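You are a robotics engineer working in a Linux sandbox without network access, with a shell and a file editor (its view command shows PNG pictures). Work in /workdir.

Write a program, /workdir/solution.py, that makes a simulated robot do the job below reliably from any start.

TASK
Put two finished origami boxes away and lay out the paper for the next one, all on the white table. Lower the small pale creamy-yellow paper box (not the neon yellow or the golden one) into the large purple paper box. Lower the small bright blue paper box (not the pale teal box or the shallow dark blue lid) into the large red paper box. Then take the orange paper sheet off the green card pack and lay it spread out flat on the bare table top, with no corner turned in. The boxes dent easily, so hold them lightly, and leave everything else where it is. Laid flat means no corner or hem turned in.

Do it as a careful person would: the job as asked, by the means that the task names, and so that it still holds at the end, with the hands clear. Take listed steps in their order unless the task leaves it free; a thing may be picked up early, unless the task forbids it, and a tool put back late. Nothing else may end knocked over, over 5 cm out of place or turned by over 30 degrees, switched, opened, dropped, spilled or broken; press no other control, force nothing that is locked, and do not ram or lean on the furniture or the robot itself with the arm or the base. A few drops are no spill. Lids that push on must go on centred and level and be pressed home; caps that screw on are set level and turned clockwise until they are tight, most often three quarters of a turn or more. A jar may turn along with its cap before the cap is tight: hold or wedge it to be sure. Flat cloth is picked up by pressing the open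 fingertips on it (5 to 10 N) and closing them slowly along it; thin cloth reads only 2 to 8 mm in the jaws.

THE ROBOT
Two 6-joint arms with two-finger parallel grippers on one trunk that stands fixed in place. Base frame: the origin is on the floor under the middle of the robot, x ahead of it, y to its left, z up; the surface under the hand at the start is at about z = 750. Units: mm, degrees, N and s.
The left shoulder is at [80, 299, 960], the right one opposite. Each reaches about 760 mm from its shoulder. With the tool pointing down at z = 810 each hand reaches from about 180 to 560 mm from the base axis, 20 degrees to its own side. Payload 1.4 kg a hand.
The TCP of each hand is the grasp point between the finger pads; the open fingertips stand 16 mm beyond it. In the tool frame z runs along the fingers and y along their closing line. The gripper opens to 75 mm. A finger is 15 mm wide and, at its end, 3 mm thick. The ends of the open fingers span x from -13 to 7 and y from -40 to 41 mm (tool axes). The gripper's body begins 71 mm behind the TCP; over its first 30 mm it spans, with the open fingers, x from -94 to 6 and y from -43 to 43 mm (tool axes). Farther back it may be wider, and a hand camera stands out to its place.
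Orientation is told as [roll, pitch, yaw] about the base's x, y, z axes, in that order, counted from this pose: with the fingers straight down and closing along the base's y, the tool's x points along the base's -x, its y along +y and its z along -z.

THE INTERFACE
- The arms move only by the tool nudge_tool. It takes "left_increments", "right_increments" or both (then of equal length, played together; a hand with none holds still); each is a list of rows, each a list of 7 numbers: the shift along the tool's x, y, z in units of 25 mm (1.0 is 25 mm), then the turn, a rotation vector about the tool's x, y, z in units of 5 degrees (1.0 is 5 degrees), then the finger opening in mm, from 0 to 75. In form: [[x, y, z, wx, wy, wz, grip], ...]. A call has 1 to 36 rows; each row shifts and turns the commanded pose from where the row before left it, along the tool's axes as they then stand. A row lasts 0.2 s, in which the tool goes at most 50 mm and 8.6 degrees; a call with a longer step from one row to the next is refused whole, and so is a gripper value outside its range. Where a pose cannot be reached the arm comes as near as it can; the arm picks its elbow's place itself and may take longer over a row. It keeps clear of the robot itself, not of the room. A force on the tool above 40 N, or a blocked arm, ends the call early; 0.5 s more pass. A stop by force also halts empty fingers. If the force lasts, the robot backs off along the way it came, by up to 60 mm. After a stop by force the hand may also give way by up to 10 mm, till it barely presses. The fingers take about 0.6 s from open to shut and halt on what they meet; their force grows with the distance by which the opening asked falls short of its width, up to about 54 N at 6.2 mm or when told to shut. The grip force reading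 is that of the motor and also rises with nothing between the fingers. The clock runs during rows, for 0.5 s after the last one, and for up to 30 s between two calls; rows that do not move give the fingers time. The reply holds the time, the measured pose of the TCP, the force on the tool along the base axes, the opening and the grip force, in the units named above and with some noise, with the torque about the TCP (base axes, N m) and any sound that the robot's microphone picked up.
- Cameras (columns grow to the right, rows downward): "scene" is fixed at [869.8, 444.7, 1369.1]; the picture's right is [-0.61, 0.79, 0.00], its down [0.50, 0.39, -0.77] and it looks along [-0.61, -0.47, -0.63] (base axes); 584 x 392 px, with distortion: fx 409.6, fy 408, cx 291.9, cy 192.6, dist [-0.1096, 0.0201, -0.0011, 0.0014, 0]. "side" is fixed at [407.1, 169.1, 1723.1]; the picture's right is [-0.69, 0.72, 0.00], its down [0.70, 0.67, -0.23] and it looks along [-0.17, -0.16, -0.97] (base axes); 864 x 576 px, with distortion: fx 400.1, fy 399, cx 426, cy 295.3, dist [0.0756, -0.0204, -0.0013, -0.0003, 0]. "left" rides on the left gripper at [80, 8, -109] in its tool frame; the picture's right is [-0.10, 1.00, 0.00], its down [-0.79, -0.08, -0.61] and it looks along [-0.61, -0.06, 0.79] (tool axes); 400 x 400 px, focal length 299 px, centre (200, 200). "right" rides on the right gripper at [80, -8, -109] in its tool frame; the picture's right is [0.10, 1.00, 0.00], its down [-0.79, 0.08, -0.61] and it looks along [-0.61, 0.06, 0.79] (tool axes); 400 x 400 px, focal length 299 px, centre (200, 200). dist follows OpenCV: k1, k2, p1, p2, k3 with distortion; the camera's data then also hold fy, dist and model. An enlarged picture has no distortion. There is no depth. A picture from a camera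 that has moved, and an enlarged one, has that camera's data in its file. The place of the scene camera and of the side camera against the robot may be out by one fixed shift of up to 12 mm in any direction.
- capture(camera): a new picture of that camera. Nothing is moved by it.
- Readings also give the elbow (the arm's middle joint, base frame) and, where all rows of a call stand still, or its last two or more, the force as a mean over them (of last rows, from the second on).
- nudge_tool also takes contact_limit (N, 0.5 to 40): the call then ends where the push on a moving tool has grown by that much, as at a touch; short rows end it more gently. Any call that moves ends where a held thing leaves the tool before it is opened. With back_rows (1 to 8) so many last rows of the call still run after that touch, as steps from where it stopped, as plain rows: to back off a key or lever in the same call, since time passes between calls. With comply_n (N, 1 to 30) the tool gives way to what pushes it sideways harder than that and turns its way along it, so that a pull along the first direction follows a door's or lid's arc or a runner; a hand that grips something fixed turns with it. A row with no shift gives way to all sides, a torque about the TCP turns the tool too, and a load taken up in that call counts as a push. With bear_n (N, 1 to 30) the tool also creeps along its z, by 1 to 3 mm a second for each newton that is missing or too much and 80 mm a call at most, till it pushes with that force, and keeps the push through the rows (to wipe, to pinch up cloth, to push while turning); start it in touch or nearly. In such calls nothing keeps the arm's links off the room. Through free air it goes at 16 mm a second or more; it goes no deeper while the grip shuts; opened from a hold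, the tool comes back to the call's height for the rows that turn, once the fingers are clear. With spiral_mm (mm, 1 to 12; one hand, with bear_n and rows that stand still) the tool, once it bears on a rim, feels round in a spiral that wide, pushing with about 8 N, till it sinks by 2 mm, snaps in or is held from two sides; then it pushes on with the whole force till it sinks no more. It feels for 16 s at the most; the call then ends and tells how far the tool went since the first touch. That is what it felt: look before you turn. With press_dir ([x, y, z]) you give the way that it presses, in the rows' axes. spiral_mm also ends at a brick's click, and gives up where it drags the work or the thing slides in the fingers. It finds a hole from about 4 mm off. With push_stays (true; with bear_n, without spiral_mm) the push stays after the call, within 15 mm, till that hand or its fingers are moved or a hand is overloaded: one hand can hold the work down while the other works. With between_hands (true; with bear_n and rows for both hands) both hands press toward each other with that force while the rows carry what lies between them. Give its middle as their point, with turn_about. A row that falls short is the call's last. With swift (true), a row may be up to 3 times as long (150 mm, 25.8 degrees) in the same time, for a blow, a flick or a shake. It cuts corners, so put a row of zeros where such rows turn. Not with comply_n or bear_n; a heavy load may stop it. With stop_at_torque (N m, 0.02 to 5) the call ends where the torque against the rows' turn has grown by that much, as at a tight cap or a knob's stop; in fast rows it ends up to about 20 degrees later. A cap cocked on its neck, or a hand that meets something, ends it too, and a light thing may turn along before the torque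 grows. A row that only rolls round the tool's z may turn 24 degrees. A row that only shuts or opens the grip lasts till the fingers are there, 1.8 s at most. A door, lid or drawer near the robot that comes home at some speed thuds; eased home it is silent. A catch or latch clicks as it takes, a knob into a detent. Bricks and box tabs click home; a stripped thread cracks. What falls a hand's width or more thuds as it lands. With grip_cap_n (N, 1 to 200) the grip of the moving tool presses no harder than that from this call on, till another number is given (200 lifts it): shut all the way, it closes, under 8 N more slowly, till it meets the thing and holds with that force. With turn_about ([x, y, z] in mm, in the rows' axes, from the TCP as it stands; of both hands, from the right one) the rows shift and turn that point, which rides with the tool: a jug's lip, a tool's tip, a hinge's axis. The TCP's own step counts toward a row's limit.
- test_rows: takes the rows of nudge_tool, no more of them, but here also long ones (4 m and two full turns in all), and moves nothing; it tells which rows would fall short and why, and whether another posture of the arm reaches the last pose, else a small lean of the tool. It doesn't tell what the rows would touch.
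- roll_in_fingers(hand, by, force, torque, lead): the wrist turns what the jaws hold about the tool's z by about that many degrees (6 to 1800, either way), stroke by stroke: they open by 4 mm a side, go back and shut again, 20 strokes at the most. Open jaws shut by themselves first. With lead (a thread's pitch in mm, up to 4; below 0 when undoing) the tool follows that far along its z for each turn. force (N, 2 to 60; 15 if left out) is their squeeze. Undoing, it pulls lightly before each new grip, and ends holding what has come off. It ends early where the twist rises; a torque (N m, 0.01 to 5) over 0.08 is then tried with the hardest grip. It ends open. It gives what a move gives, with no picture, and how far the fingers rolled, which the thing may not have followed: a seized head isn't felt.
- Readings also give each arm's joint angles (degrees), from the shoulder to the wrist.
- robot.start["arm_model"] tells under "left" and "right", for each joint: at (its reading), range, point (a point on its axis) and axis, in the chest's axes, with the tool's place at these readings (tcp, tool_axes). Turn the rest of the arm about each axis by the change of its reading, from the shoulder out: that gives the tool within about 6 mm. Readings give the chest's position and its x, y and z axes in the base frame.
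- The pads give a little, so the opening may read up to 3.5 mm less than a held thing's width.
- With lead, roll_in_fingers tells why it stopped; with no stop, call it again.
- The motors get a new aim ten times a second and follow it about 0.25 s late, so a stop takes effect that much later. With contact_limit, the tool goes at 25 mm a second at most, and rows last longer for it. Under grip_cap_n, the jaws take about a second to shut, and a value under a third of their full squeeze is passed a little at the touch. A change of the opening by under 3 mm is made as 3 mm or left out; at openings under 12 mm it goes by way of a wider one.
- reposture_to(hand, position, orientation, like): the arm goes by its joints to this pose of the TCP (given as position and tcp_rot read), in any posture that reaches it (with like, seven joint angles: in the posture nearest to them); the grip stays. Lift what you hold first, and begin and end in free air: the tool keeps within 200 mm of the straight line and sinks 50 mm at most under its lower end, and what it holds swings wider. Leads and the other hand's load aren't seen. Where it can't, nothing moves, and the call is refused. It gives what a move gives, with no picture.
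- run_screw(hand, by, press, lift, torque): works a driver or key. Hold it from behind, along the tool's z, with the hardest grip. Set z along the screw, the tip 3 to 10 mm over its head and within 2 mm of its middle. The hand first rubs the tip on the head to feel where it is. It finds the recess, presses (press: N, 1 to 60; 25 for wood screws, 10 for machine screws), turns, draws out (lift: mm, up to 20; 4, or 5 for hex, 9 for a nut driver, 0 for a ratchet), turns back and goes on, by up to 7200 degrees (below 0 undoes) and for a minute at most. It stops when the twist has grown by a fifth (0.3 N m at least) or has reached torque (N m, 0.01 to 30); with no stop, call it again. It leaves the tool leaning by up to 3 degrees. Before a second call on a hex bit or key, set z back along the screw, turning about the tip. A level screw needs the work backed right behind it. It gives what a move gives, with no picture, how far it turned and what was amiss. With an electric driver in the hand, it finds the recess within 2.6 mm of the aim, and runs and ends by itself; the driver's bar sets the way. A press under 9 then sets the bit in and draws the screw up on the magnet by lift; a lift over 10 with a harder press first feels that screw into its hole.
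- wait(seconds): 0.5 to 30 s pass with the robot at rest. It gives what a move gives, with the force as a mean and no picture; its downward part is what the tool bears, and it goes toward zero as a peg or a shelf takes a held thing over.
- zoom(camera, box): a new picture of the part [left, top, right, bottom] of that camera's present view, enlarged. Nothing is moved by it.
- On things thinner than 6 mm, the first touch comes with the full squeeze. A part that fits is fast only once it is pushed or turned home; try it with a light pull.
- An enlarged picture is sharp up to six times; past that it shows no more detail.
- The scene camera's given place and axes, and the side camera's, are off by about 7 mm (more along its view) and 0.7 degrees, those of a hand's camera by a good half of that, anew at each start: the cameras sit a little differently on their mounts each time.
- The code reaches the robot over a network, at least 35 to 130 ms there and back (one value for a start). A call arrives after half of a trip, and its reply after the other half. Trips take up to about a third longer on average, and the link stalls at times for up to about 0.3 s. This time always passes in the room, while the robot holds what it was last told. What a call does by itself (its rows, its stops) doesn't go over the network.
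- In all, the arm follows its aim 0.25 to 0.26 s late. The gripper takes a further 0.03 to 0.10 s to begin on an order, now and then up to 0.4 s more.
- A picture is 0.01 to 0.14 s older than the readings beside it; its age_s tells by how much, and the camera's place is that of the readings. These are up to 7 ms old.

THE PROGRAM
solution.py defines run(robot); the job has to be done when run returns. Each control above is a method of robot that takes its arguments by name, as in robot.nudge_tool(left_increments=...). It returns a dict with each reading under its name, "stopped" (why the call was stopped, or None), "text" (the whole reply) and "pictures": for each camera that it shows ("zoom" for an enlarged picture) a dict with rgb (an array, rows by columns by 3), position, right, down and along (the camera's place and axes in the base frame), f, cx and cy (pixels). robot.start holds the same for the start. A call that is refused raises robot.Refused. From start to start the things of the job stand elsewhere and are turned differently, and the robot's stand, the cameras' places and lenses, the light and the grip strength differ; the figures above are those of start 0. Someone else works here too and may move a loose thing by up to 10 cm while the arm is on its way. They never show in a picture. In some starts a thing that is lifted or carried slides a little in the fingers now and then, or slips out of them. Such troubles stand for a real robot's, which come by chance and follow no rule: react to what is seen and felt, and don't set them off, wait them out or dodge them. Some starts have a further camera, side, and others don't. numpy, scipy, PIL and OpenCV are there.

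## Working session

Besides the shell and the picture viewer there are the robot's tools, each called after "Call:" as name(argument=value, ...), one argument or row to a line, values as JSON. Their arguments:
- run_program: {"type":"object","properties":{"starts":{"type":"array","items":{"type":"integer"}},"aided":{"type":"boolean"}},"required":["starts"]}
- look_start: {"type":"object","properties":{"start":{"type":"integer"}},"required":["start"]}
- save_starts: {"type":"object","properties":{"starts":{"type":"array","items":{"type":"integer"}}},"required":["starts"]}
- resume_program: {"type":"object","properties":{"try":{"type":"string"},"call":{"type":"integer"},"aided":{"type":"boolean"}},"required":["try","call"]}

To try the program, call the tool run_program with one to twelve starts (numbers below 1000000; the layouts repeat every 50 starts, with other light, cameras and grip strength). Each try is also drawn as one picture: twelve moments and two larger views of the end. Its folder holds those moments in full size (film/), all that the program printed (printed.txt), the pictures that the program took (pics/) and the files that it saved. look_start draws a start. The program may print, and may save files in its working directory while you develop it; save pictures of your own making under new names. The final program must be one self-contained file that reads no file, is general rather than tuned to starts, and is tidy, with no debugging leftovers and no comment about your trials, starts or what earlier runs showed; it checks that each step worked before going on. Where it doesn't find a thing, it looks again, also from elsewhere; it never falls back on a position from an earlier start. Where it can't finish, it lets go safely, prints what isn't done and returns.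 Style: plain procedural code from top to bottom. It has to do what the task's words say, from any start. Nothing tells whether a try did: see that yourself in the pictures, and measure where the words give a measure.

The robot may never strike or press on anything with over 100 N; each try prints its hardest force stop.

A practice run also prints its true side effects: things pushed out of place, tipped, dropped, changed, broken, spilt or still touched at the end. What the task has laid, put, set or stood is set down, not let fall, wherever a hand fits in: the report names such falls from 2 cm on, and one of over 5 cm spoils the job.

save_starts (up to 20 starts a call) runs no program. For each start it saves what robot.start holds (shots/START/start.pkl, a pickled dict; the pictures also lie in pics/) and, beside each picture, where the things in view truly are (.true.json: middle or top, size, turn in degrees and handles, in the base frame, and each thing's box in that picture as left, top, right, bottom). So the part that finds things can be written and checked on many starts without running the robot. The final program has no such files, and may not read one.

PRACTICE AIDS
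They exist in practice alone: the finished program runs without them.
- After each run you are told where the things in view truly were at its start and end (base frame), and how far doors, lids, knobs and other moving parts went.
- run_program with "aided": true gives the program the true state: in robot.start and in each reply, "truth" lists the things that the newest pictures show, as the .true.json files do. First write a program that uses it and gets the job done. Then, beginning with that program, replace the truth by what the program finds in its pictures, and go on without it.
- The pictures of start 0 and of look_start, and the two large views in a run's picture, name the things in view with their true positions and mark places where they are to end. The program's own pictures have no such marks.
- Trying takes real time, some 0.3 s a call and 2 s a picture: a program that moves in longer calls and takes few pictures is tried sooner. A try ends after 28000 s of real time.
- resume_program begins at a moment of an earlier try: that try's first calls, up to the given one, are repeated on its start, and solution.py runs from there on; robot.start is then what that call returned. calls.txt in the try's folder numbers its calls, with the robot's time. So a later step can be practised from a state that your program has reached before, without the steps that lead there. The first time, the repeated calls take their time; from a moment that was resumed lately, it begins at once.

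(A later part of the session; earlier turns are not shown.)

Call:
run_program(
  starts=[300,301,302,304,306],
  aided=true,
)

```text
start 300: the program ran to its end; ended at 252 s after 173 calls; force stops 0; side effects: box pale yellow was dropped, not set down; picture: runs/034_start300/film.png
truly, at the start (base frame, mm): pale yellow paper box middle [602.0, 231.0, 788.0], turned -65.0 degrees; purple large paper box middle [280.0, 197.0, 768.0], turned 167.0 degrees; blue paper box middle [566.0, 233.0, 763.0], turned -64.0 degrees; red large paper box middle [437.0, 150.0, 768.0], turned -47.0 degrees; orange paper sheet middle [360.0, -80.0, 763.0], its own corners [[280.0, -10.0, 763.0], [290.0, -160.0, 763.0], [440.0, -150.0, 763.0], [430.0, 0.0, 763.0]], 100% lying open; white craft table top [490.0, 0.0, 750.0], turned -90.0 degrees; sealed card pack middle [360.0, -80.0, 756.0], turned -90.0 degrees; coat button middle [530.0, 360.0, 752.0], turned -61.0 degrees; coat button middle [505.0, 420.0, 752.0], turned -24.0 degrees; coat button middle [570.0, 410.0, 752.0], turned -77.0 degrees; pale green paper sheet middle [570.0, 0.0, 751.0], its own corners [[498.0, 78.0, 752.0], [492.0, -72.0, 754.0], [641.0, -78.0, 750.0], [648.0, 72.0, 750.0]], 100% lying open; coat button middle [610.0, 360.0, 752.0], turned -3.0 degrees; coat button middle [490.0, 500.0, 752.0], turned -19.0 degrees; neon yellow paper box middle [645.0, 212.0, 763.0], turned -62.0 degrees; coat button middle [540.0, 470.0, 752.0], turned -40.0 degrees; coat button middle [600.0, 465.0, 752.0], turned -56.0 degrees
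truly, at the end (base frame, mm): pale yellow paper box middle [284.0, 205.0, 764.0], turned 164.0 degrees; purple large paper box middle [274.0, 200.0, 768.0], turned 164.0 degrees; blue paper box middle [425.0, 157.0, 764.0], turned 137.0 degrees; red large paper box middle [428.0, 150.0, 768.0], turned -47.0 degrees; orange paper sheet middle [360.0, -80.0, 763.0], its own corners [[280.0, -10.0, 763.0], [290.0, -160.0, 763.0], [440.0, -150.0, 763.0], [430.0, 0.0, 763.0]], 100% lying open; white craft table top [490.0, 0.0, 750.0], turned -90.0 degrees; coat button middle [490.0, 500.0, 752.0], turned -19.0 degrees; coat button middle [505.0, 420.0, 752.0], turned -24.0 degrees; coat button middle [530.0, 360.0, 752.0], turned -61.0 degrees; coat button middle [540.0, 470.0, 752.0], turned -40.0 degrees; eraser middle [530.0, 560.0, 756.0], turned -70.0 degrees; coat button middle [570.0, 410.0, 752.0], turned -77.0 degrees
The pale yellow box is no longer in the fingers.
The pale yellow box is no longer in the fingers.
The blue box is no longer in the fingers.
The blue box is no longer in the fingers.

start 301: the program ran to its end; ended at 382 s after 246 calls; force stops 0; side effects: box blue broken; box blue was dropped, not set down; picture: runs/034_start301/film.png
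truly, at the start (base frame, mm): pale yellow paper box middle [652.0, 231.0, 788.0], turned -65.0 degrees; purple large paper box middle [369.0, 316.0, 768.0], turned -97.0 degrees; blue paper box middle [616.0, 233.0, 763.0], turned -64.0 degrees; red large paper box middle [471.0, 191.0, 768.0], turned -146.0 degrees; orange paper sheet middle [410.0, -80.0, 763.0], its own corners [[330.0, -10.0, 763.0], [340.0, -160.0, 763.0], [490.0, -150.0, 763.0], [480.0, 0.0, 763.0]], 100% lying open; white craft table top [540.0, 0.0, 750.0], turned -90.0 degrees; sealed card pack middle [410.0, -80.0, 756.0], turned -90.0 degrees; coat button middle [580.0, 360.0, 752.0], turned -61.0 degrees; coat button middle [555.0, 420.0, 752.0], turned -24.0 degrees; coat button middle [540.0, 500.0, 752.0], turned -19.0 degrees; pale green paper sheet middle [620.0, 0.0, 751.0], its own corners [[548.0, 78.0, 752.0], [542.0, -72.0, 754.0], [691.0, -78.0, 750.0], [698.0, 72.0, 750.0]], 100% lying open; coat button middle [620.0, 410.0, 752.0], turned -77.0 degrees; coat button middle [590.0, 470.0, 752.0], turned -40.0 degrees; coat button middle [660.0, 360.0, 752.0], turned -3.0 degrees
truly, at the end (base frame, mm): pale yellow paper box middle [359.0, 306.0, 764.0], turned -99.0 degrees; purple large paper box middle [365.0, 313.0, 768.0], turned -98.0 degrees; blue paper box middle [444.0, 203.0, 764.0], turned -56.0 degrees; red large paper box middle [445.0, 204.0, 768.0], turned -146.0 degrees; orange paper sheet middle [410.0, -80.0, 763.0], its own corners [[330.0, -10.0, 763.0], [340.0, -160.0, 763.0], [490.0, -150.0, 763.0], [480.0, 0.0, 763.0]], 100% lying open; white craft table top [540.0, 0.0, 750.0], turned -90.0 degrees; coat button middle [540.0, 500.0, 752.0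], turned -19.0 degrees; coat button middle [555.0, 420.0, 752.0], turned -24.0 degrees
The pale yellow box is no longer in the fingers.
The pale yellow box is no longer in the fingers.
The blue box is no longer in the fingers.
The blue box is no longer in the fingers.
Not done: the blue box is not in the red box.

start 302: the program ran to its end; ended at 547 s after 342 calls; force stops 2, the hardest at 41 N; side effects: big box broken; box blue was dropped, not set down; picture: runs/034_start302/film.png
truly, at the start (base frame, mm): pale yellow paper box middle [602.0, 231.0, 788.0], turned -65.0 degrees; purple large paper box middle [384.0, 279.0, 768.0], turned 120.0 degrees; blue paper box middle [566.0, 233.0, 763.0], turned -64.0 degrees; red large paper box middle [283.0, 149.0, 768.0], turned 63.0 degrees; orange paper sheet middle [360.0, -80.0, 763.0], its own corners [[280.0, -10.0, 763.0], [290.0, -160.0, 763.0], [440.0, -150.0, 763.0], [430.0, 0.0, 763.0]], 100% lying open; white craft table top [490.0, 0.0, 750.0], turned -90.0 degrees; sealed card pack middle [360.0, -80.0, 756.0], turned -90.0 degrees; coat button middle [530.0, 360.0, 752.0], turned -61.0 degrees; coat button middle [505.0, 420.0, 752.0], turned -24.0 degrees; pale green paper sheet middle [570.0, 0.0, 751.0], its own corners [[498.0, 78.0, 752.0], [492.0, -72.0, 754.0], [641.0, -78.0, 750.0], [648.0, 72.0, 750.0]], 100% lying open; coat button middle [490.0, 500.0, 752.0], turned -19.0 degrees; coat button middle [570.0, 410.0, 752.0], turned -77.0 degrees; coat button middle [540.0, 470.0, 752.0], turned -40.0 degrees; coat button middle [610.0, 360.0, 752.0], turned -3.0 degrees
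truly, at the end (base frame, mm): pale yellow paper box middle [413.0, 273.0, 782.0], turned -56.0 degrees; purple large paper box middle [397.0, 276.0, 760.0], turned 122.0 degrees; blue paper box middle [278.0, 160.0, 764.0], turned 156.0 degrees; red large paper box middle [283.0, 151.0, 768.0], turned 65.0 degrees; orange paper sheet middle [360.0, -80.0, 763.0], its own corners [[280.0, -10.0, 763.0], [290.0, -160.0, 763.0], [440.0, -150.0, 763.0], [430.0, 0.0, 763.0]], 100% lying open; white craft table top [490.0, 0.0, 750.0], turned -90.0 degrees; coat button middle [490.0, 500.0, 752.0], turned -19.0 degrees; coat button middle [505.0, 420.0, 752.0], turned -24.0 degrees; coat button middle [530.0, 360.0, 752.0], turned -61.0 degrees; coat button middle [540.0, 470.0, 752.0], turned -40.0 degrees; eraser middle [530.0, 560.0, 756.0], turned -70.0 degrees; coat button middle [570.0, 410.0, 752.0], turned -77.0 degrees
The pale yellow box is no longer in the fingers.
The left hand: stopped in row 4 (left hand): the force on the tool passed its limit at 41 N (the readings are from after the stop); the commanded pose is now the measured one
The pale yellow box is no longer in the fingers.
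The left hand: stopped in row 5 (left hand): the force on the tool passed its limit at 40 N (the readings are from after the stop); the commanded pose is now the measured one
Not done: the pale yellow box is not in the purple box.
The blue box is no longer in the fingers.
The blue box is no longer in the fingers.

start 304: the program ran to its end; ended at 228 s after 166 calls; force stops 0; side effects: box pale yellow was dropped, not set down; picture: runs/034_start304/film.png
truly, at the start (base frame, mm): pale yellow paper box middle [652.0, 231.0, 788.0], turned -65.0 degrees; purple large paper box middle [389.0, 399.0, 768.0], turned -55.0 degrees; blue paper box middle [616.0, 233.0, 763.0], turned -64.0 degrees; red large paper box middle [339.0, 129.0, 768.0], turned -63.0 degrees; orange paper sheet middle [410.0, -80.0, 763.0], its own corners [[330.0, -10.0, 763.0], [340.0, -160.0, 763.0], [490.0, -150.0, 763.0], [480.0, 0.0, 763.0]], 100% lying open; white craft table top [540.0, 0.0, 750.0], turned -90.0 degrees; sealed card pack middle [410.0, -80.0, 756.0], turned -90.0 degrees; coat button middle [580.0, 360.0, 752.0], turned -61.0 degrees; coat button middle [555.0, 420.0, 752.0], turned -24.0 degrees; coat button middle [540.0, 500.0, 752.0], turned -19.0 degrees; pale green paper sheet middle [620.0, 0.0, 751.0], its own corners [[548.0, 78.0, 752.0], [542.0, -72.0, 754.0], [691.0, -78.0, 750.0], [698.0, 72.0, 750.0]], 100% lying open; coat button middle [620.0, 410.0, 752.0], turned -77.0 degrees; coat button middle [590.0, 470.0, 752.0], turned -40.0 degrees; coat button middle [660.0, 360.0, 752.0], turned -3.0 degrees; neon yellow paper box middle [696.0, 212.0, 763.0], turned -62.0 degrees
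truly, at the end (base frame, mm): pale yellow paper box middle [387.0, 408.0, 764.0], turned -145.0 degrees; purple large paper box middle [389.0, 399.0, 768.0], turned -55.0 degrees; blue paper box middle [329.0, 136.0, 764.0], turned -144.0 degrees; red large paper box middle [332.0, 134.0, 768.0], turned -61.0 degrees; orange paper sheet middle [410.0, -80.0, 763.0], its own corners [[330.0, -10.0, 763.0], [340.0, -160.0, 763.0], [490.0, -150.0, 763.0], [480.0, 0.0, 763.0]], 100% lying open; white craft table top [540.0, 0.0, 750.0], turned -90.0 degrees; coat button middle [540.0, 500.0, 752.0], turned -19.0 degrees; coat button middle [555.0, 420.0, 752.0], turned -24.0 degrees
The pale yellow box is no longer in the fingers.
The pale yellow box is no longer in the fingers.
The blue box is no longer in the fingers.
The blue box is no longer in the fingers.

start 306: the program ran to its end; ended at 179 s after 141 calls; force stops 0; side effects: box blue was dropped, not set down; picture: runs/034_start306/film.png
truly, at the start (base frame, mm): pale yellow paper box middle [602.0, 181.0, 788.0], turned -65.0 degrees; purple large paper box middle [287.0, 472.0, 768.0], turned -117.0 degrees; blue paper box middle [566.0, 183.0, 763.0], turned -64.0 degrees; red large paper box middle [430.0, 295.0, 768.0], turned -171.0 degrees; orange paper sheet middle [360.0, -130.0, 763.0], its own corners [[280.0, -60.0, 763.0], [290.0, -210.0, 763.0], [440.0, -200.0, 763.0], [430.0, -50.0, 763.0]], 100% lying open; white craft table top [490.0, -50.0, 750.0], turned -90.0 degrees; sealed card pack middle [360.0, -130.0, 756.0], turned -90.0 degrees; coat button middle [505.0, 370.0, 752.0], turned -24.0 degrees; coat button middle [530.0, 310.0, 752.0], turned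 -61.0 degrees; coat button middle [490.0, 450.0, 752.0], turned -19.0 degrees; pale green paper sheet middle [570.0, -50.0, 751.0], its own corners [[498.0, 28.0, 752.0], [492.0, -122.0, 754.0], [641.0, -128.0, 750.0], [648.0, 22.0, 750.0]], 100% lying open; coat button middle [540.0, 420.0, 752.0], turned -40.0 degrees; coat button middle [570.0, 360.0, 752.0], turned -77.0 degrees; eraser middle [530.0, 510.0, 756.0], turned -70.0 degrees; coat button middle [610.0, 310.0, 752.0], turned -3.0 degrees; coat button middle [600.0, 415.0, 752.0], turned -56.0 degrees
truly, at the end (base frame, mm): pale yellow paper box middle [296.0, 477.0, 764.0], turned -117.0 degrees; purple large paper box middle [286.0, 472.0, 768.0], turned -116.0 degrees; blue paper box middle [410.0, 281.0, 764.0], turned 16.0 degrees; red large paper box middle [414.0, 290.0, 768.0], turned -164.0 degrees; orange paper sheet middle [360.0, -130.0, 763.0], its own corners [[280.0, -60.0, 763.0], [290.0, -210.0, 763.0], [440.0, -200.0, 763.0], [430.0, -50.0, 763.0]], 100% lying open; white craft table top [490.0, -50.0, 750.0], turned -90.0 degrees; coat button middle [490.0, 450.0, 752.0], turned -19.0 degrees; coat button middle [505.0, 370.0, 752.0], turned -24.0 degrees; eraser middle [530.0, 510.0, 756.0], turned -70.0 degrees; coat button middle [540.0, 420.0, 752.0], turned -40.0 degrees; coat button middle [533.0, 310.0, 752.0], turned -61.0 degrees; sealed card pack middle [360.0, -130.0, 756.0], turned -90.0 degrees; coat button middle [570.0, 360.0, 752.0], turned -77.0 degrees
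The pale yellow box is no longer in the fingers.
The pale yellow box is no longer in the fingers.
The blue box is no longer in the fingers.
The blue box is no longer in the fingers.
```

```bash
cd /workdir && ls src dev && wc -l src/*.py && cat src/f_box.py
```

```text
dev:
b.sh
beam.py
beam2.py
c.png
c1.png
camerr.py
cat.py
col.py
dbg.py
e1.py
e10.py
e11.py
e12.py
e2.py
e3.py
e4.py
e5.py
e6.py
e7.py
e8.py
e9.py
ed.py
ev.py
g.sh
hs.py
kin.py
last.sh
lib0.py
load.py
m.py
m2.py
m_scene.png
m_side.png
mk.sh
mont.py
ortho.py
rec.pkl
s.sh
t1.py
t10.py
t11.py
t12.py
t13.py
t14.py
t15.py
t16.py
t2.py
t3.py
t4.py
t5.py
t6.py
t7.py
t8.py
t9.py
tab.py
v.py
vis0.py
vlog.py

src:
a_head.py
b_arm.py
c_vis.py
d_find.py
e_plan.py
f_box.py
g_sheet.py
z_run.py
  132 src/a_head.py
  186 src/b_arm.py
  280 src/c_vis.py
  105 src/d_find.py
  119 src/e_plan.py
  248 src/f_box.py
  258 src/g_sheet.py
   23 src/z_run.py
 1351 total
# ---------------------------------------------------------------- handling the boxes

def others(name):
    return [other for other in BOXES if other != name]


def held_box(bot, hand, hold):
    tip, axes = tool(bot, hand)
    return {"name": hold["name"], "at": tip + axes @ hold["at"], "axes": axes @ hold["axes"]}


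def check_hold(bot, hand, hold, picture, behind=()):
    """How the box now sits in the fingers, or None if it is not in them."""
    box, (tip, axes) = held_box(bot, hand, hold), tool(bot, hand)
    signs = evidence(picture, box["name"], behind)
    fit = refine(picture, signs, box["name"], box["at"], box["axes"], (4, 2, 4, 2, 4, 2))
    if fit["match"] < 0.92:
        for pitch, shift in itertools.product((0, -20, 20), ((0, 0, 0), (0, 0, -8), (9, 0, 0), (-9, 0, 0))):
            swing = box["axes"] @ turn("y", pitch) @ box["axes"].T
            at = tip + swing @ (box["at"] - tip) + box["axes"] @ shift
            other = refine(picture, signs, box["name"], at, swing @ box["axes"], (8, 2, 8, 3, 12, 3))
            if other["match"] > fit["match"] + 0.015:
                fit = other
    along, across, up = np.abs(fit["axes"].T @ (tip - fit["at"]))
    _, width, height = SIZE[box["name"]]
    pinched = along < width / 2 + 6 and abs(across - width / 2) < 7 and up < height + 3
    if pinched and fit["match"] > 0.8 and fit["seen"] > 0.15:
        return hold_of(fit, tip, axes)
    return hold if rate(picture, signs, box["name"], box["at"], box["axes"])["seen"] > 0.7 else None


def pinch(bot, hand):
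    """Close on a wall with a few newtons, by an opening just short of shut.

    The fingers stop a little differently each time. The grip cap is the last resort,
    as it is passed on so thin a wall.
    """
    for _ in range(24):
        set_fingers(bot, hand, PINCH)
        if 1.8 < bot["reading"][hand + "_grip_force"] < 12:
            return
        set_fingers(bot, hand, LET_GO)
    set_fingers(bot, hand, 0, grip_cap_n=2)


def withdraw(bot, hand):
    """Let go and draw the fingers straight up."""
    set_fingers(bot, hand, LET_GO)
    rise(bot, hand, tool(bot, hand)[0][2] + 50, step=8)
    set_fingers(bot, hand, STRADDLE)


def approach(bot, box, grasp):
    """Bring the open fingers astride the wall in steps, looking after each.

    Returns the box as last seen (None if lost) and whether the fingers got there.
    """
    hand, name = grasp["hand"], box["name"]
    tip, axes = pinch_pose(box, grasp)
    planned = pose_cost(bot, hand, tip, axes)
    if not go_to(bot, hand, tip - axes[:, 2] * 60 + UP * 45, axes, STRADDLE):
        return None, False
    for back, lift in ((25, 25), (8, 17), (0, 0), (0, 0)):
        seen = follow(look(bot, hand), box, behind=others(name))
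        if seen is None:
            return None, False
        moved, box = apart(seen["at"], box["at"]), seen
        bot["things"][name] = box
        tip, axes = pinch_pose(box, grasp)
        if back > 20:
            unfit = moved > 45 or pose_cost(bot, hand, tip, axes) > planned + 0.3
        else:
            unfit = moved > 12 or np.isinf(pose_cost(bot, hand, tip, axes, 0))
        if unfit or np.linalg.norm(spin_between(tool(bot, hand)[1], axes)) > 25:
            return box, False
        aim = tip - axes[:, 2] * back + UP * lift
        miss = facing(box["axes"], grasp["heading"]).T @ (tool(bot, hand)[0] - aim)
        if (np.abs(miss) > (6, 2.5, 3)).any() and not move(bot, hand, aim, axes, 2.5, step=10):
            return None, False
    return box, True


def lift(bot, box, grasp):
    """Pinch the wall between the fingers and lift the box; how it is held, or None."""
    hand = grasp["hand"]
    hold = hold_of(box, *tool(bot, hand))
    hold["at"][1] = -grasp["side"] * (SIZE[box["name"]][1] / 2 - 0.5)
    pinch(bot, hand)
    del bot["things"][box["name"]]
    rise(bot, hand, tool(bot, hand)[0][2] + max(CARRY_HEIGHT - box["at"][2], 25), step=10)
    return check_hold(bot, hand, hold, look(bot, hand))


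def lower(bot, hand, hold, seat):
    """Carry the held box to its seat and lower it, steering by the hand's camera.

    The seat is a large box, or a bare spot named after the held box. Returns whether
    the box got there, and how it is held (None if it has slipped out).
    """
    boxed = seat["name"] != hold["name"]
    _, tip, axes = seat_pose(bot, hand, hold, seat, quarters(seat), reserve=0)
    if tip is None:
        return False, hold
    heading, height = heading_of(axes), CARRY_HEIGHT - TABLE
    hover = tip + UP * height - axes[:, 2] * [50, 50, 0]
    if not travel(bot, hand, hover, axes, hover[2] - 6):
        return False, check_hold(bot, hand, hold, look(bot, hand))
    stages, going, stops, corrections = [50, 43, 20, 0], True, 0, 0
    while stages or not going:
        picture = look(bot, hand)
        sunk = boxed and height < 40
        seen = check_hold(bot, hand, hold, picture, [seat["name"]] if sunk else [])
        if seen is None and not (sunk and going):
            return False, None
        hold = seen or hold
        if boxed and not sunk:
            seen = follow(picture, seat, behind=others(seat["name"]))
            bot["things"][seat["name"]] = seen or seat
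            if seen is None or apart(seen["at"], seat["at"]) > (45 if height > 60 else 15):
                return False, hold
            seat = seen
        cost, *pose = seat_pose(bot, hand, hold, seat, [heading], reserve=0)
        stops += not going
        if stops > 2 or (np.isinf(cost) and not sunk):
            return sunk, hold
        tip, axes = pose if np.isfinite(cost) else (tip, axes)
        here, turned = tool(bot, hand)
        askew = apart(here, tip) > 3 or np.linalg.norm(spin_between(turned, axes)) > 4
        if boxed and height == 43 and askew and corrections < 4:
            corrections += 1
        elif going:
            height = stages.pop(0)
        going = move(bot, hand, tip + UP * height, axes, 2.0, step=8)
    return True, hold


def deliver(bot, hand, hold, goal, origin, seat, pictures):
    """Stand the held box on its goal, or else on a bare spot or where it was, and let go."""
    for attempt in range(7):
        seated, hold = lower(bot, hand, hold, goal)
        if seated or hold is None:
            break
        if goal["name"] == seat["name"] and attempt < 3:
            goal = bot["things"][seat["name"]]
            if attempt == 1:
                views = [look(bot, camera) for camera in bot["lens"]]
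                goal = best_of(views, seat["name"]) or goal
        elif attempt < 5:
            grasp = {"hand": hand, "hold": hold, "cost": 0}
            goal = plan_halfway(bot, [grasp], hold["name"], seat, pictures)[2] or origin
        else:
            goal = origin
    if hold is None:
        print(f"The {origin['name']} box is no longer in the fingers.")
    withdraw(bot, hand)


def contents(picture, name, seat):
    """What a picture tells of a small box in a large one; None if it does not show that.

    Returns the share of the mouth that has its colour, and how far the picture speaks
    for its standing flat in there (below 0: against). Its outer walls take on the large
    box's tint, and a tilt hardly shows from above.
    """
    seat = follow(picture, seat, behind=others(seat["name"]))
    if seat is None or seat["seen"] < 0.25:
        return None
    rim = corners(seat["name"], seat["at"], seat["axes"])[1::2]
    mouth = polygon(picture["hue"].shape, project(picture, rim))
    signs = evidence(picture, name)
    signs[(grow(~mouth, 2) | ~coloured(picture, seat["name"])) & (signs < 0)] = 0
    starts = [seat["at"] + seat["axes"] @ (x, y, 1) for x, y in itertools.product((-5, 5), repeat=2)]
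    fits = [refine(picture, signs, name, at, seat["axes"], (4, 4, 1, 1, 1, 10)) for at in starts]
    match = max(min(fit["match"], 5 * fit["seen"]) for fit in fits)
    sight = picture["position"] - seat["at"]
    slant = np.linalg.norm(sight[:2]) / np.linalg.norm(sight)
    return (signs[mouth] > 0).mean(), max(match - 0.93, -0.1) * slant


def look_inside(bot, name, seat):
    """Whether a small box is in the large one, and stands flat; from more places if in doubt."""
    share, verdict = 0, 0
    for pictures in close_views(bot, seat["at"] + UP * 20, 110):
        reports = [report for picture in pictures if (report := contents(picture, name, seat))]
        share = max([share] + [report[0] for report in reports])
        verdict += sum(report[1] for report in reports)
        if reports and (share < 0.05 or verdict > 0.02):
            break
    return share > 0.15, verdict > 0


def tap_down(bot, seat):
    """Reach into the middle of the large box, so that a box that leans in it slides flat."""
    poses = [(max(pose_cost(bot, hand, seat["at"] + UP * height, pointing(heading, lean))
                  for height in (12, 110)) + (lean / 30) ** 2, hand, heading, lean)
             for hand, heading, lean in itertools.product(HANDS, quarters(seat), LEANS)]
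    cost, hand, heading, lean = min(poses)
    axes = pointing(heading, lean)
    if np.isfinite(cost) and go_to(bot, hand, seat["at"] + UP * 70 - axes[:, 2] * 40, axes, LET_GO):
        for height in (75, 62, 12):
            seat = follow(look(bot, hand), seat, behind=others(seat["name"]))
            if not (seat and move(bot, hand, seat["at"] + UP * height, axes, 4, step=6)):
                break
        rise(bot, hand, TRAVEL_HEIGHT, step=8)


def stow(bot, name, large):
    """Put a small box into a large one; True once it is seen standing in it."""
    seat, taps = None, 0
    for _ in range(12):
        pictures = overview(bot)
        seen, box = bot["things"].get(large), bot["things"].get(name)
        unmoved = seat and seen and apart(seen["at"], seat["at"]) < 50
        seat = seen if unmoved else find(bot, large, pictures)
        if seat is None:
            print(f"The {large} box is nowhere to be seen.")
            return False
        if merit(box) < 0.6 or gap_to(seat, box["at"]) < 45:
            inside, flat = look_inside(bot, name, seat)
            if inside and (flat or taps == 2):
                return flat
            if inside:
                tap_down(bot, seat)
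                taps += 1
                continue
        box = find(bot, name, pictures)
        if box is None:
            print(f"The {name} box is nowhere to be seen.")
            return False
        bot["things"].update({name: box, large: seat})
        for _ in range(4):
            grasp, goal = plan_move(bot, box, seat, pictures)
            if grasp is None:
                print(f"No arm can bring the {name} box to the {large} one.")
                return False
            box, astride = approach(bot, box, grasp)
            if astride or box is None:
                break
        if astride:
            hold = lift(bot, box, grasp)
            if hold:
                deliver(bot, grasp["hand"], hold, goal, box, seat, pictures)
            else:
                print(f"The {name} box did not come up with the fingers.")
                withdraw(bot, grasp["hand"])
    return False
```

```bash
cd /workdir && cat src/a_head.py src/b_arm.py && cat dev/dbg.py dev/e12.py dev/b.sh dev/mk.sh
```

```text
"""Put two origami boxes into larger ones and lay a paper sheet on the bare table.

A small box is carried by a light pinch on one wall, since a grip across it would
dent it. The sheet is slid off its pack under the fingertips, since a pinch would
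crease it. Things are found by colour and placed by fitting their outlines.

Lengths are in mm and angles in degrees, in the base frame. The pose of a thing is
"at" (the middle of its underside) and "axes"; that of a hand is the point between
its fingertips and the tool's axes. A heading is a turn about the vertical, and a
lean swings the fingers forward about their closing line.
"""
import itertools

import cv2
import numpy as np
from scipy import ndimage
from scipy.spatial.transform import Rotation

HANDS = ("left", "right")
UP = np.array([0.0, 0.0, 1.0])
TABLE = 750.0

# The things: length, width, height; hue, its tolerance, least and most saturation.
SIZE = {"pale yellow": (53.5, 53.5, 26), "blue": (54.2, 54.2, 26),
        "purple": (74, 74, 36), "red": (74, 74, 36),
        "sheet": (150, 150, 0), "pack": (212, 150, 13)}
COLOUR = {"pale yellow": (56, 11, 0.30, 0.86), "blue": (197, 13, 0.45, 1.0),
          "purple": (264, 18, 0.25, 0.85), "red": (1, 12, 0.40, 1.0),
          "sheet": (27, 9, 0.45, 0.92), "pack": (97, 14, 0.20, 1.0)}
BOXES = ("pale yellow", "blue", "purple", "red")
CORNERS = np.array(list(itertools.product((-0.5, 0.5), (-0.5, 0.5), (0, 1))))

# The robot: its hand in tool axes from the fingertips, and the beam under its arms.
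DOWN = np.diag([-1.0, 1.0, -1.0])
TIP = np.array([-3.0, 0.0, 16.0])
CAMERA = np.array([83.0, 0.0, -125.0])
CAMERA_RADIUS = 18
HULL = np.array([*itertools.product((-91, -40, 13), (-49, 0, 49), (-75, -115)),
                 *itertools.product((-10, 10), (-22, 22), (0, -40))], float)
BEAM = np.array([[-80.0, -430.0, 800.0], [160.0, 430.0, 860.0]])
ARM_FOOT_RADIUS = 42
ROWS = 36

# Where the left hand looks for what the fixed cameras miss: x, y and heading.
LOOKOUTS = ((400, 60, -25), (480, 300, 0), (380, 540, 35), (300, 100, -80), (300, 520, 100))

# Finger openings, and how the boxes are handled.
OPEN, STRADDLE, PINCH, LET_GO = 75, 26, 1.5, 6.5
PINCH_DEPTH = 15
CARRY_HEIGHT = TABLE + 66
TRAVEL_HEIGHT = TABLE + 110
LEANS = (0, 6, 12, 18, 24, 28, 32, 36, 40, 44)

# How the sheet is slid: finger opening, push in N, and the places to press on it.
SLIDE_OPENING, SLIDE_PUSH = 16, 2
PRESS_CELLS = list(itertools.product((-6, -5, -3, 0, 3, 5, 6), repeat=2))

# Headings and leans of the pressing hand; leaning back, it reaches closer to the beam.
PRESS_POSES = [(heading, 0) for heading in range(-135, 180, 45)] + [(-30, -25), (0, -25), (30, -25)]

# The side of a cell in maps of the table, and of a step in planning the sheet's way.
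CELL, STRIDE = 4.5, 9


# ---------------------------------------------------------------- geometry

def turn(axis, angle):
    return Rotation.from_euler(axis, angle, degrees=True).as_matrix()


def spin(vector):
    return Rotation.from_rotvec(vector, degrees=True).as_matrix()


def spin_between(first, second):
    """The rotation vector, in the first axes, that turns them into the second."""
    return Rotation.from_matrix(first.T @ second).as_rotvec(degrees=True)


def wrap(angle):
    return (angle + 180) % 360 - 180


def bearing(vector):
    return np.degrees(np.arctan2(vector[1], vector[0]))


def heading_of(axes):
    return bearing(axes[:, 1]) - 90


def apart(first, second):
    """The level distance between two points."""
    return np.hypot(first[0] - second[0], first[1] - second[1])


def pointing(heading, lean=0):
    return turn("z", heading) @ turn("y", -lean) @ DOWN


def facing(axes, heading):
    """The axes of a square thing, relabelled by quarter turns to face the heading."""
    return axes @ turn("z", 90 * round(wrap(heading - heading_of(axes)) / 90))


def tilt_of(axes):
    return np.degrees(np.arccos(np.clip(axes[2, 2], -1, 1)))


def corners(name, at, axes):
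    return at + (CORNERS * SIZE[name]) @ axes.T


def gap_to(thing, points):
    """The level distance of points from the outline of a thing; below 0 inside it."""
    local = (points - thing["at"])[..., :2] @ turn("z", heading_of(thing["axes"]))[:2, :2]
    excess = np.abs(local) - np.array(SIZE[thing["name"]][:2]) / 2
    return np.linalg.norm(np.maximum(excess, 0), axis=-1) + np.minimum(excess.max(-1), 0)


def lattice(at, heading, cell, count):
    """A level square grid of points, with so many cells to each side of its middle."""
    steps = np.arange(-count, count + 1) * cell
    return at + np.stack(np.broadcast_arrays(steps[:, None], steps, 0), -1) @ turn("z", heading).T


def ramp(value, soft, hard):
    """A cost that is 0 up to the soft limit, 1 at the hard one and infinite past it."""
    share = np.maximum((value - soft) / (hard - soft), 0)
    return np.where(share > 1, np.inf, share ** 2)


# ---------------------------------------------------------------- arms

def read_arm(start, hand):
    """The link lengths and offsets of an arm, from the robot's own model of it."""
    model = start["arm_model"][hand]
    point = np.array(model["point"]) + start["chest position"]
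    axis, angle = np.array(model["axis"]), model["at"]
    tool_axes = np.array(model["tool_axes"]).T
    tip = np.array(model["tcp"]) + start["chest position"] + tool_axes @ TIP
    wrist = point[5] + axis[5] * ((point[6] - point[5]) @ axis[5])
    forearm = point[4] - point[3]
    slope = np.degrees(np.arctan2(forearm @ np.cross(axis[1], UP), forearm[2]))
    return {"foot": np.array([*point[0][:2], point[1][2]]),
            "shoulder": apart(point[0], point[1]),
            "upper": np.linalg.norm(point[3] - point[1]),
            "fore": np.linalg.norm(forearm),
            "last": np.linalg.norm(wrist - point[4]),
            "kink": slope - angle[1] - angle[3],
            "wrist": tool_axes.T @ (wrist - tip)}


def room_to_body(arm, tips, axes):
    """The least gap between the hand and the robot's beam or the arm's own foot."""
    points = tips[:, None] + np.vstack([HULL, CAMERA]) @ axes.T
    to_beam = np.linalg.norm(points - np.clip(points, *BEAM), axis=2)
    to_foot = np.linalg.norm((points - arm["foot"])[..., :2], axis=2) - ARM_FOOT_RADIUS
    gaps = np.minimum(to_beam, to_foot)
    gaps[:, -1] -= CAMERA_RADIUS
    return gaps.min(1)


def posture(arm, tips, axes):
    """The joint angles for fingertip poses: the arm's bearing, elbow, wrist nod and roll."""
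    wrist = np.atleast_2d(tips) + axes @ arm["wrist"] - arm["foot"]
    radius = np.hypot(wrist[:, 0], wrist[:, 1])
    outward = wrist * [1, 1, 0] / radius[:, None]
    pitch = np.arctan2(outward @ axes[:, 2], axes[2, 2]) % (2 * np.pi)
    ahead = radius - arm["shoulder"] - arm["last"] * np.sin(pitch)
    above = wrist[:, 2] - arm["last"] * np.cos(pitch)
    upper, fore = arm["upper"], arm["fore"]
    cosine = (ahead ** 2 + above ** 2 - upper ** 2 - fore ** 2) / (2 * upper * fore)
    elbow = np.arccos(np.clip(cosine, -1, 1))
    dip = np.arctan2(upper * np.sin(elbow), fore + upper * np.cos(elbow))
    nod = pitch - np.arctan2(ahead, above) - dip + np.radians(arm["kink"])
    hinge = np.outer(np.sin(pitch), UP) - np.cos(pitch)[:, None] * outward
    roll = np.arctan2(np.cross(hinge, axes[:, 2]) @ axes[:, 0], -hinge @ axes[:, 0])
    return np.degrees([np.arctan2(outward[:, 1], outward[:, 0]), elbow, nod, roll])


def strain(arm, tips, axes, reserve=6):
    """How near fingertip poses come to the arm's limits; infinite beyond them."""
    swing, elbow, nod, roll = np.abs(posture(arm, tips, axes))
    return (ramp(elbow, 52, 13 + 1.5 * reserve) + ramp(elbow, 136, 148)
            + ramp(nod, 70, 87 - reserve / 2) + ramp(roll, 85, 116 - reserve)
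            + ramp(swing, 107, 134)
            + 2 * ramp(room_to_body(arm, np.atleast_2d(tips), axes), 35, 6 + reserve))


def tool(bot, hand):
    """The fingertip point and the tool's axes as they are read."""
    reading = bot["reading"]
    axes = turn("xyz", reading[hand + "_tcp_rot"]) @ DOWN
    return np.array(reading[hand + "_position"]) + axes @ TIP, axes


def way(arm, start, goal, shares):
    """Poses along a straight line, turning the way round that the wrist can follow."""
    headings, rests = [], []
    for tip, axes in (start, goal):
        outward = posture(arm, tip, axes)[0, 0]
        headings.append(outward + wrap(heading_of(axes) - outward))
        rests.append(turn("z", -headings[-1]) @ axes)
    rest = spin_between(*rests)
    return [(start[0] + share * (goal[0] - start[0]),
             turn("z", np.interp(share, (0, 1), headings)) @ rests[0] @ spin(share * rest))
            for share in shares]


def paced_way(arm, start, goal, step):
    """A pose for each row, eased in and out, and slower where the elbow has far to go.

    The soft arm swings far off its line when a joint starts or stops abruptly.
    """
    shares = np.linspace(0, 1, 25)
    poses = way(arm, start, goal, shares)
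    efforts = [max(np.linalg.norm(second[0] - first[0]) / step,
                   np.linalg.norm(spin_between(first[1], second[1])) / 7,
                   np.abs(posture(arm, *second) - posture(arm, *first))[:2].max() * 6 / step, 1e-6)
               for first, second in zip(poses, poses[1:])]
    total = np.cumsum([0] + efforts)
    count = int(1.6 * total[-1]) + 2
    calls = -(-count // ROWS)
    times = np.linspace(0, calls, 1 + (count if calls == 1 else calls * ROWS))
    eased = (times // 1 + np.sin(times % 1 * np.pi / 2) ** 2) / calls
    return way(arm, start, goal, np.interp(eased * total[-1], total, shares))


def play(bot, hand, rows, **options):
    """Run rows on one hand; False if the robot cut them short."""
    for first in range(0, len(rows), ROWS):
        increments = {hand + "_increments": rows[first:first + ROWS]}
        try:
            bot["reading"] = bot["robot"].nudge_tool(**increments, **options)
            trouble = bot["reading"]["stopped"]
        except bot["robot"].Refused as refusal:
            trouble = f"refused ({refusal})"
        if trouble:
            print(f"The {hand} hand: {trouble}")
            return False
    return True


def glide(bot, hand, tip, axes, step=35, **options):
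    """Command the difference between the pose that is read and the one wanted."""
    poses = paced_way(bot["arm"][hand], tool(bot, hand), (tip, axes), step)
    rows = []
    for (tip0, axes0), (tip1, axes1) in zip(poses, poses[1:]):
        shift = axes0.T @ (tip1 - axes1 @ TIP - tip0 + axes0 @ TIP)
        rows.append([*(shift / 25).tolist(), *(spin_between(axes0, axes1) / 5).tolist(),
                     bot["grip"][hand]])
    return play(bot, hand, rows, **options)


def move(bot, hand, tip, axes, within=6.0, step=35):
    """Glide to a pose, and again while joint friction leaves the hand short of it."""
    for _ in range(4):
        if not glide(bot, hand, tip, axes, step):
            return False
        if np.linalg.norm(tool(bot, hand)[0] - tip) < within:
            break
    return True


def rise(bot, hand, height, step=20):
    """Lift the hand, drawing it in where the arm would be stretched too far."""
    arm = bot["arm"][hand]
    for _ in range(3):
        tip, axes = tool(bot, hand)
        if tip[2] > height - 6:
            return True
        inward = (arm["foot"] - tip) * [1, 1, 0] / apart(arm["foot"], tip)
        for share in np.linspace(0, 0.6, 7):
            goal = tip + (height - tip[2]) * (UP + share * inward)
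            if posture(arm, goal, axes)[1, 0] > 40:
                break
        if move(bot, hand, goal, axes, step=step):
            return True
        step /= 2
    return False


def travel(bot, hand, tip, axes, height=TRAVEL_HEIGHT):
    """Go up to a safe height, across, and down to the pose."""
    arm, (here, turned) = bot["arm"][hand], tool(bot, hand)
    for level in (height, height + 40, height + 80):
        first, last = (np.array([p[0], p[1], max(p[2], level)]) for p in (here, tip))
        poses = way(arm, (first, turned), (last, axes), np.linspace(0, 1, 25))
        if min(room_to_body(arm, p[None], a)[0] for p, a in poses) > 8:
            break
    return (rise(bot, hand, level)
            and (last[2] == tip[2] or glide(bot, hand, last, axes))
            and move(bot, hand, tip, axes))


def set_fingers(bot, hand, opening, **options):
    bot["grip"][hand] = float(opening)
    play(bot, hand, [[0.0] * 6 + [float(opening)]], **options)


def park(bot, hand, outward=0):
    """Bring the hand high up beside its shoulder, out of the way."""
    side = 1 if hand == "left" else -1
    tip = np.array([260.0 + outward, side * 440.0, TABLE + 290])
    if np.linalg.norm(tool(bot, hand)[0] - tip) > 20:
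        travel(bot, hand, tip, pointing(side * 20, 12))


def go_to(bot, hand, tip, axes, opening):
    """Travel to a pose with an empty hand, once the other one is parked."""
    park(bot, HANDS[hand == "left"])
    rise(bot, hand, min(tip[2], TRAVEL_HEIGHT))
    bot["grip"][hand] = float(opening)
    near = apart(tool(bot, hand)[0], tip) < 60
    return travel(bot, hand, tip, axes, min(tip[2], TRAVEL_HEIGHT) if near else TRAVEL_HEIGHT)




# ================= development only =================
import pickle, time
np.set_printoptions(precision=1, suppress=True, linewidth=220)
DBG = {"truth": {}, "log": [], "verbose": False}
TRUE_NAMES = {'pale yellow':'pale yellow paper box','blue':'blue paper box','purple':'purple large paper box','red':'red large paper box','sheet':'orange paper sheet','pack':'sealed card pack'}
class Spy:
    def __init__(s, r): s.r = r; s.start = r.start; s.Refused = r.Refused; s.n = 0
    def __getattr__(s, k):
        f = getattr(s.r, k)
        def g(**kw):
            o = f(**kw); s.n += 1; DBG['n'] = s.n
            for t in o.get('truth', []): DBG['truth'][t['name']] = t
            DBG['fresh'] = [t['name'] for t in o.get('truth', [])]
            if o.get('heard'): dlog('HEARD', o['heard'])
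            for key in o:
                if 'out of reach' in key: dlog('REACH', key, o[key])
            DBG['t'] = o.get('time_s', DBG.get('t'))
            return o
        return g
DLINES = []
def dlog(*a): DLINES.append('[%s|%s] ' % (DBG.get('n'), DBG.get('t')) + ' '.join(str(x) for x in a))
def dtrue(n):
    t = DBG['truth'].get(TRUE_NAMES[n])
    if not t: return ''
    if n == 'sheet': return 'TRUE %s top %s open %s yaw %.0f' % (t['centre'], t['top_z'], t['lies_open'], (bearing(np.subtract(t['own_corners'][1], t['own_corners'][0])) + 45) % 90 - 45)
    return 'TRUE %s yaw %d tilt %s z %s' % (t['centre'][:2], (t['yaw'] + 45) % 90 - 45, t['tilt'], t['foot_top_z'])
def dthing(t):
    if t is None: return 'None'
    return '%s %s yaw %.0f up %s m %.2f s %.2f %s' % (t['name'], t['at'], (heading_of(t['axes']) + 45) % 90 - 45, np.degrees(t['axes'][:2, 2]), t.get('match', 0), t.get('seen', 0), dtrue(t['name']))
def dwrap(name, after):
    if name not in globals(): return
    f = globals()[name]
    def g(*a, **k):
        o = f(*a, **k); after(o, *a, **k); return o
    globals()[name] = g
def d_look(o, bot, cam, part=None):
    DBG['log'].append(dict(cam=cam, n=DBG['n'], pic={k: v for k, v in o.items() if k not in ('even', 'hue', 'saturation', 'value')}, fits=[], truth=dict(DBG['truth']), tool={h: tool(bot, h) for h in HANDS}, reading={k: v for k, v in bot['reading'].items() if k not in ('pictures', 'truth', 'arm_model')}))
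    o['entry'] = DBG['log'][-1]
def d_fit(pic, t):
    if t is not None and 'entry' in pic: pic['entry']['fits'].append({k: np.copy(v) if isinstance(v, np.ndarray) else v for k, v in t.items()})
dwrap('look', d_look)
dwrap('locate', lambda o, pic, *a, **k: d_fit(pic, o if merit(o) else None))
dwrap('follow', lambda o, pic, *a, **k: (dlog('  follow #%d' % (len(DBG['log']) - 1), dthing(o)), d_fit(pic, o)))
def d_hold(o, bot, hand, hold, pic, *a, **k):
    if o is None: return dlog('  hold None', dtrue(hold['name']))
    b = held_box(bot, hand, o); d_fit(pic, b); r = rate(pic, evidence(pic, b['name'], *a), b['name'], b['at'], b['axes'])
    dlog('  hold #%d' % (len(DBG['log']) - 1), 'tip in box', b['axes'].T @ (tool(bot, hand)[0] - b['at']), 'pitch %.0f' % np.degrees(np.arcsin(o['axes'][2, 0])), 'F', bot['reading'][hand + '_grip_force'], dthing(r))
dwrap('check_hold', d_hold)
dwrap('find', lambda o, *a: dlog('find', dthing(o)))
dwrap('move', lambda o, bot, hand, tip, axes, *a, **k: dlog('    move', hand[0], tip, 'err', tool(bot, hand)[0] - tip, spin_between(axes, tool(bot, hand)[1]), '' if o else 'STOPPED ' + str(bot['reading']['stopped'])))
dwrap('set_fingers', lambda o, bot, hand, g, **k: dlog('    fingers', g, bot['reading'][hand + '_grip_width'], bot['reading'][hand + '_grip_force']))
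dwrap('plan_move', lambda o, bot, box, *a: dlog('PLAN', box['name'], o[0] and '%s h %.0f side %d lean %d cost %.2f' % (o[0]['hand'], wrap(o[0]['heading']), o[0]['side'], o[0]['lean'], o[0]['cost']), o[1] and (o[1]['name'], o[1]['at'])))
dwrap('approach', lambda o, *a: dlog('APPROACH', o[0] is not None, o[1]))
dwrap('lift', lambda o, *a: dlog('LIFT', 'ok' if o else 'FAILED'))
dwrap('plan_stroke', lambda o, bot, maps, sheet: dlog('STROKE', o and (o[0], round(heading_of(o[1])), round(tilt_of(-o[1])), o[2][0], o[2][-1], len(o[2]))))
dwrap('sight_sheet', lambda o, pic, *a: (dlog('sight #%d' % (len(DBG['log']) - 1), pic['camera'], dthing(o[0]), '|', dthing(o[1])), d_fit(pic, o[0]), d_fit(pic, o[1])))
dwrap('surroundings', lambda o, pics, sheet, pack: (dlog('MAP room', o['room'][36, 36], 'best', o['room'].max()), DBG['log'][-1].update(map=(table_map(pics, lattice(sheet['at'] * [1, 1, 0] + UP * TABLE, 0, 3, 140)), sheet, pack))))
dwrap('glide', lambda o, bot, hand, tip, axes, *a, **k: k.get('bear_n') and dlog('    drag', tip, 'at', tool(bot, hand)[0], bot['reading'][hand + '_tcp_rot'], bot['reading'][hand + '_force']))
dwrap('look_inside', lambda o, bot, n, seat: dlog('STOWED', bool(o[0]), bool(o[1]), dtrue(n)))
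dwrap('tap_down', lambda o, bot, seat: dlog('=== TAP'))
dwrap('inspect', lambda o, bot, s: dlog('=== INSPECT', o, dtrue('sheet')))
dwrap('stow', lambda o, bot, n, l: dlog('=== STOW', n, o))
dwrap('lay_sheet', lambda o, bot: dlog('=== SHEET', o))
dwrap('lower', lambda o, *a: dlog('LOWER', o[0], 'held' if o[1] else 'SLIPPED'))
dwrap('contents', lambda o, pic, n, seat: (dlog('INSIDE', o and '%.2f %.3f' % o), pic['entry'].update(inside=(n, seat))))
dwrap('calibrate_hands', lambda o, bot: dlog('mount', bot['mount']))
_run = run
def run(robot):
    for t in robot.start.get('truth', []): DBG['truth'][t['name']] = t
    DBG['n'] = 0
    try: globals().get('dev_run', _run)(Spy(robot))
    finally:
        pickle.dump(DBG['log'], open('log.pkl', 'wb')); open('dbg.txt', 'w').write('\n'.join(DLINES) + '\n')
_lower = lower
DROPS = {}
def lower(bot, hand, hold, seat):
    n = DROPS[hold['name']] = DROPS.get(hold['name'], 0) + 1
    if n > 2: return _lower(bot, hand, hold, seat)
    rng = np.random.default_rng(int(abs(seat['at'][0] * 1000 + seat['at'][1] * 77)) + n)
    _, tip, axes = seat_pose(bot, hand, hold, seat, quarters(seat), reserve=0)
    if tip is None: return _lower(bot, hand, hold, seat)
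    hover = tip + UP * 66 - axes[:, 2] * [50, 50, 0]
    travel(bot, hand, hover, axes, hover[2] - 6)
    if seat['name'] != hold['name']: seat = follow(look(bot, hand), seat, behind=others(seat['name'])) or seat
    _, tip, axes = seat_pose(bot, hand, hold, seat, [heading_of(axes)], reserve=0)
    off = turn('z', rng.uniform(0, 360))[:, 0] * (rng.uniform(50, 75) if n == 1 else rng.uniform(12, 36))
    move(bot, hand, tip + UP * 60 + off, axes, 3)
    set_fingers(bot, hand, 12); bot['robot'].wait(seconds=1); look(bot, 'scene')
    dlog('=== DROP', hold['name'], off[:2], dtrue(hold['name']), dtrue(seat['name']))
    return False, None
def lay_sheet(bot): return True
#!/bin/sh
# usage: b.sh run from to : box story
sh /workdir/dev/g.sh $1 $2 $3 "${4:-PLAN|APPROACH|LIFT|LOWER|INSIDE|STOW|hold|follow|find|HEARD|STOPPED|fingers}" 150 | sed -e "s/tip in box/t/" -e "s/follow /f/" -e "s/\\([0-9][0-9][0-9]\\)\\.[0-9]*/\\1/g"
#!/bin/sh
# usage: mk.sh [final | extra.py]
cd /workdir
if [ "$1" = final ]; then cat src/[a-z]_*.py > solution.py; else cat src/[a-z]_*.py dev/dbg.py $1 > solution.py; fi
python3 -m py_compile solution.py && rm -rf __pycache__
```

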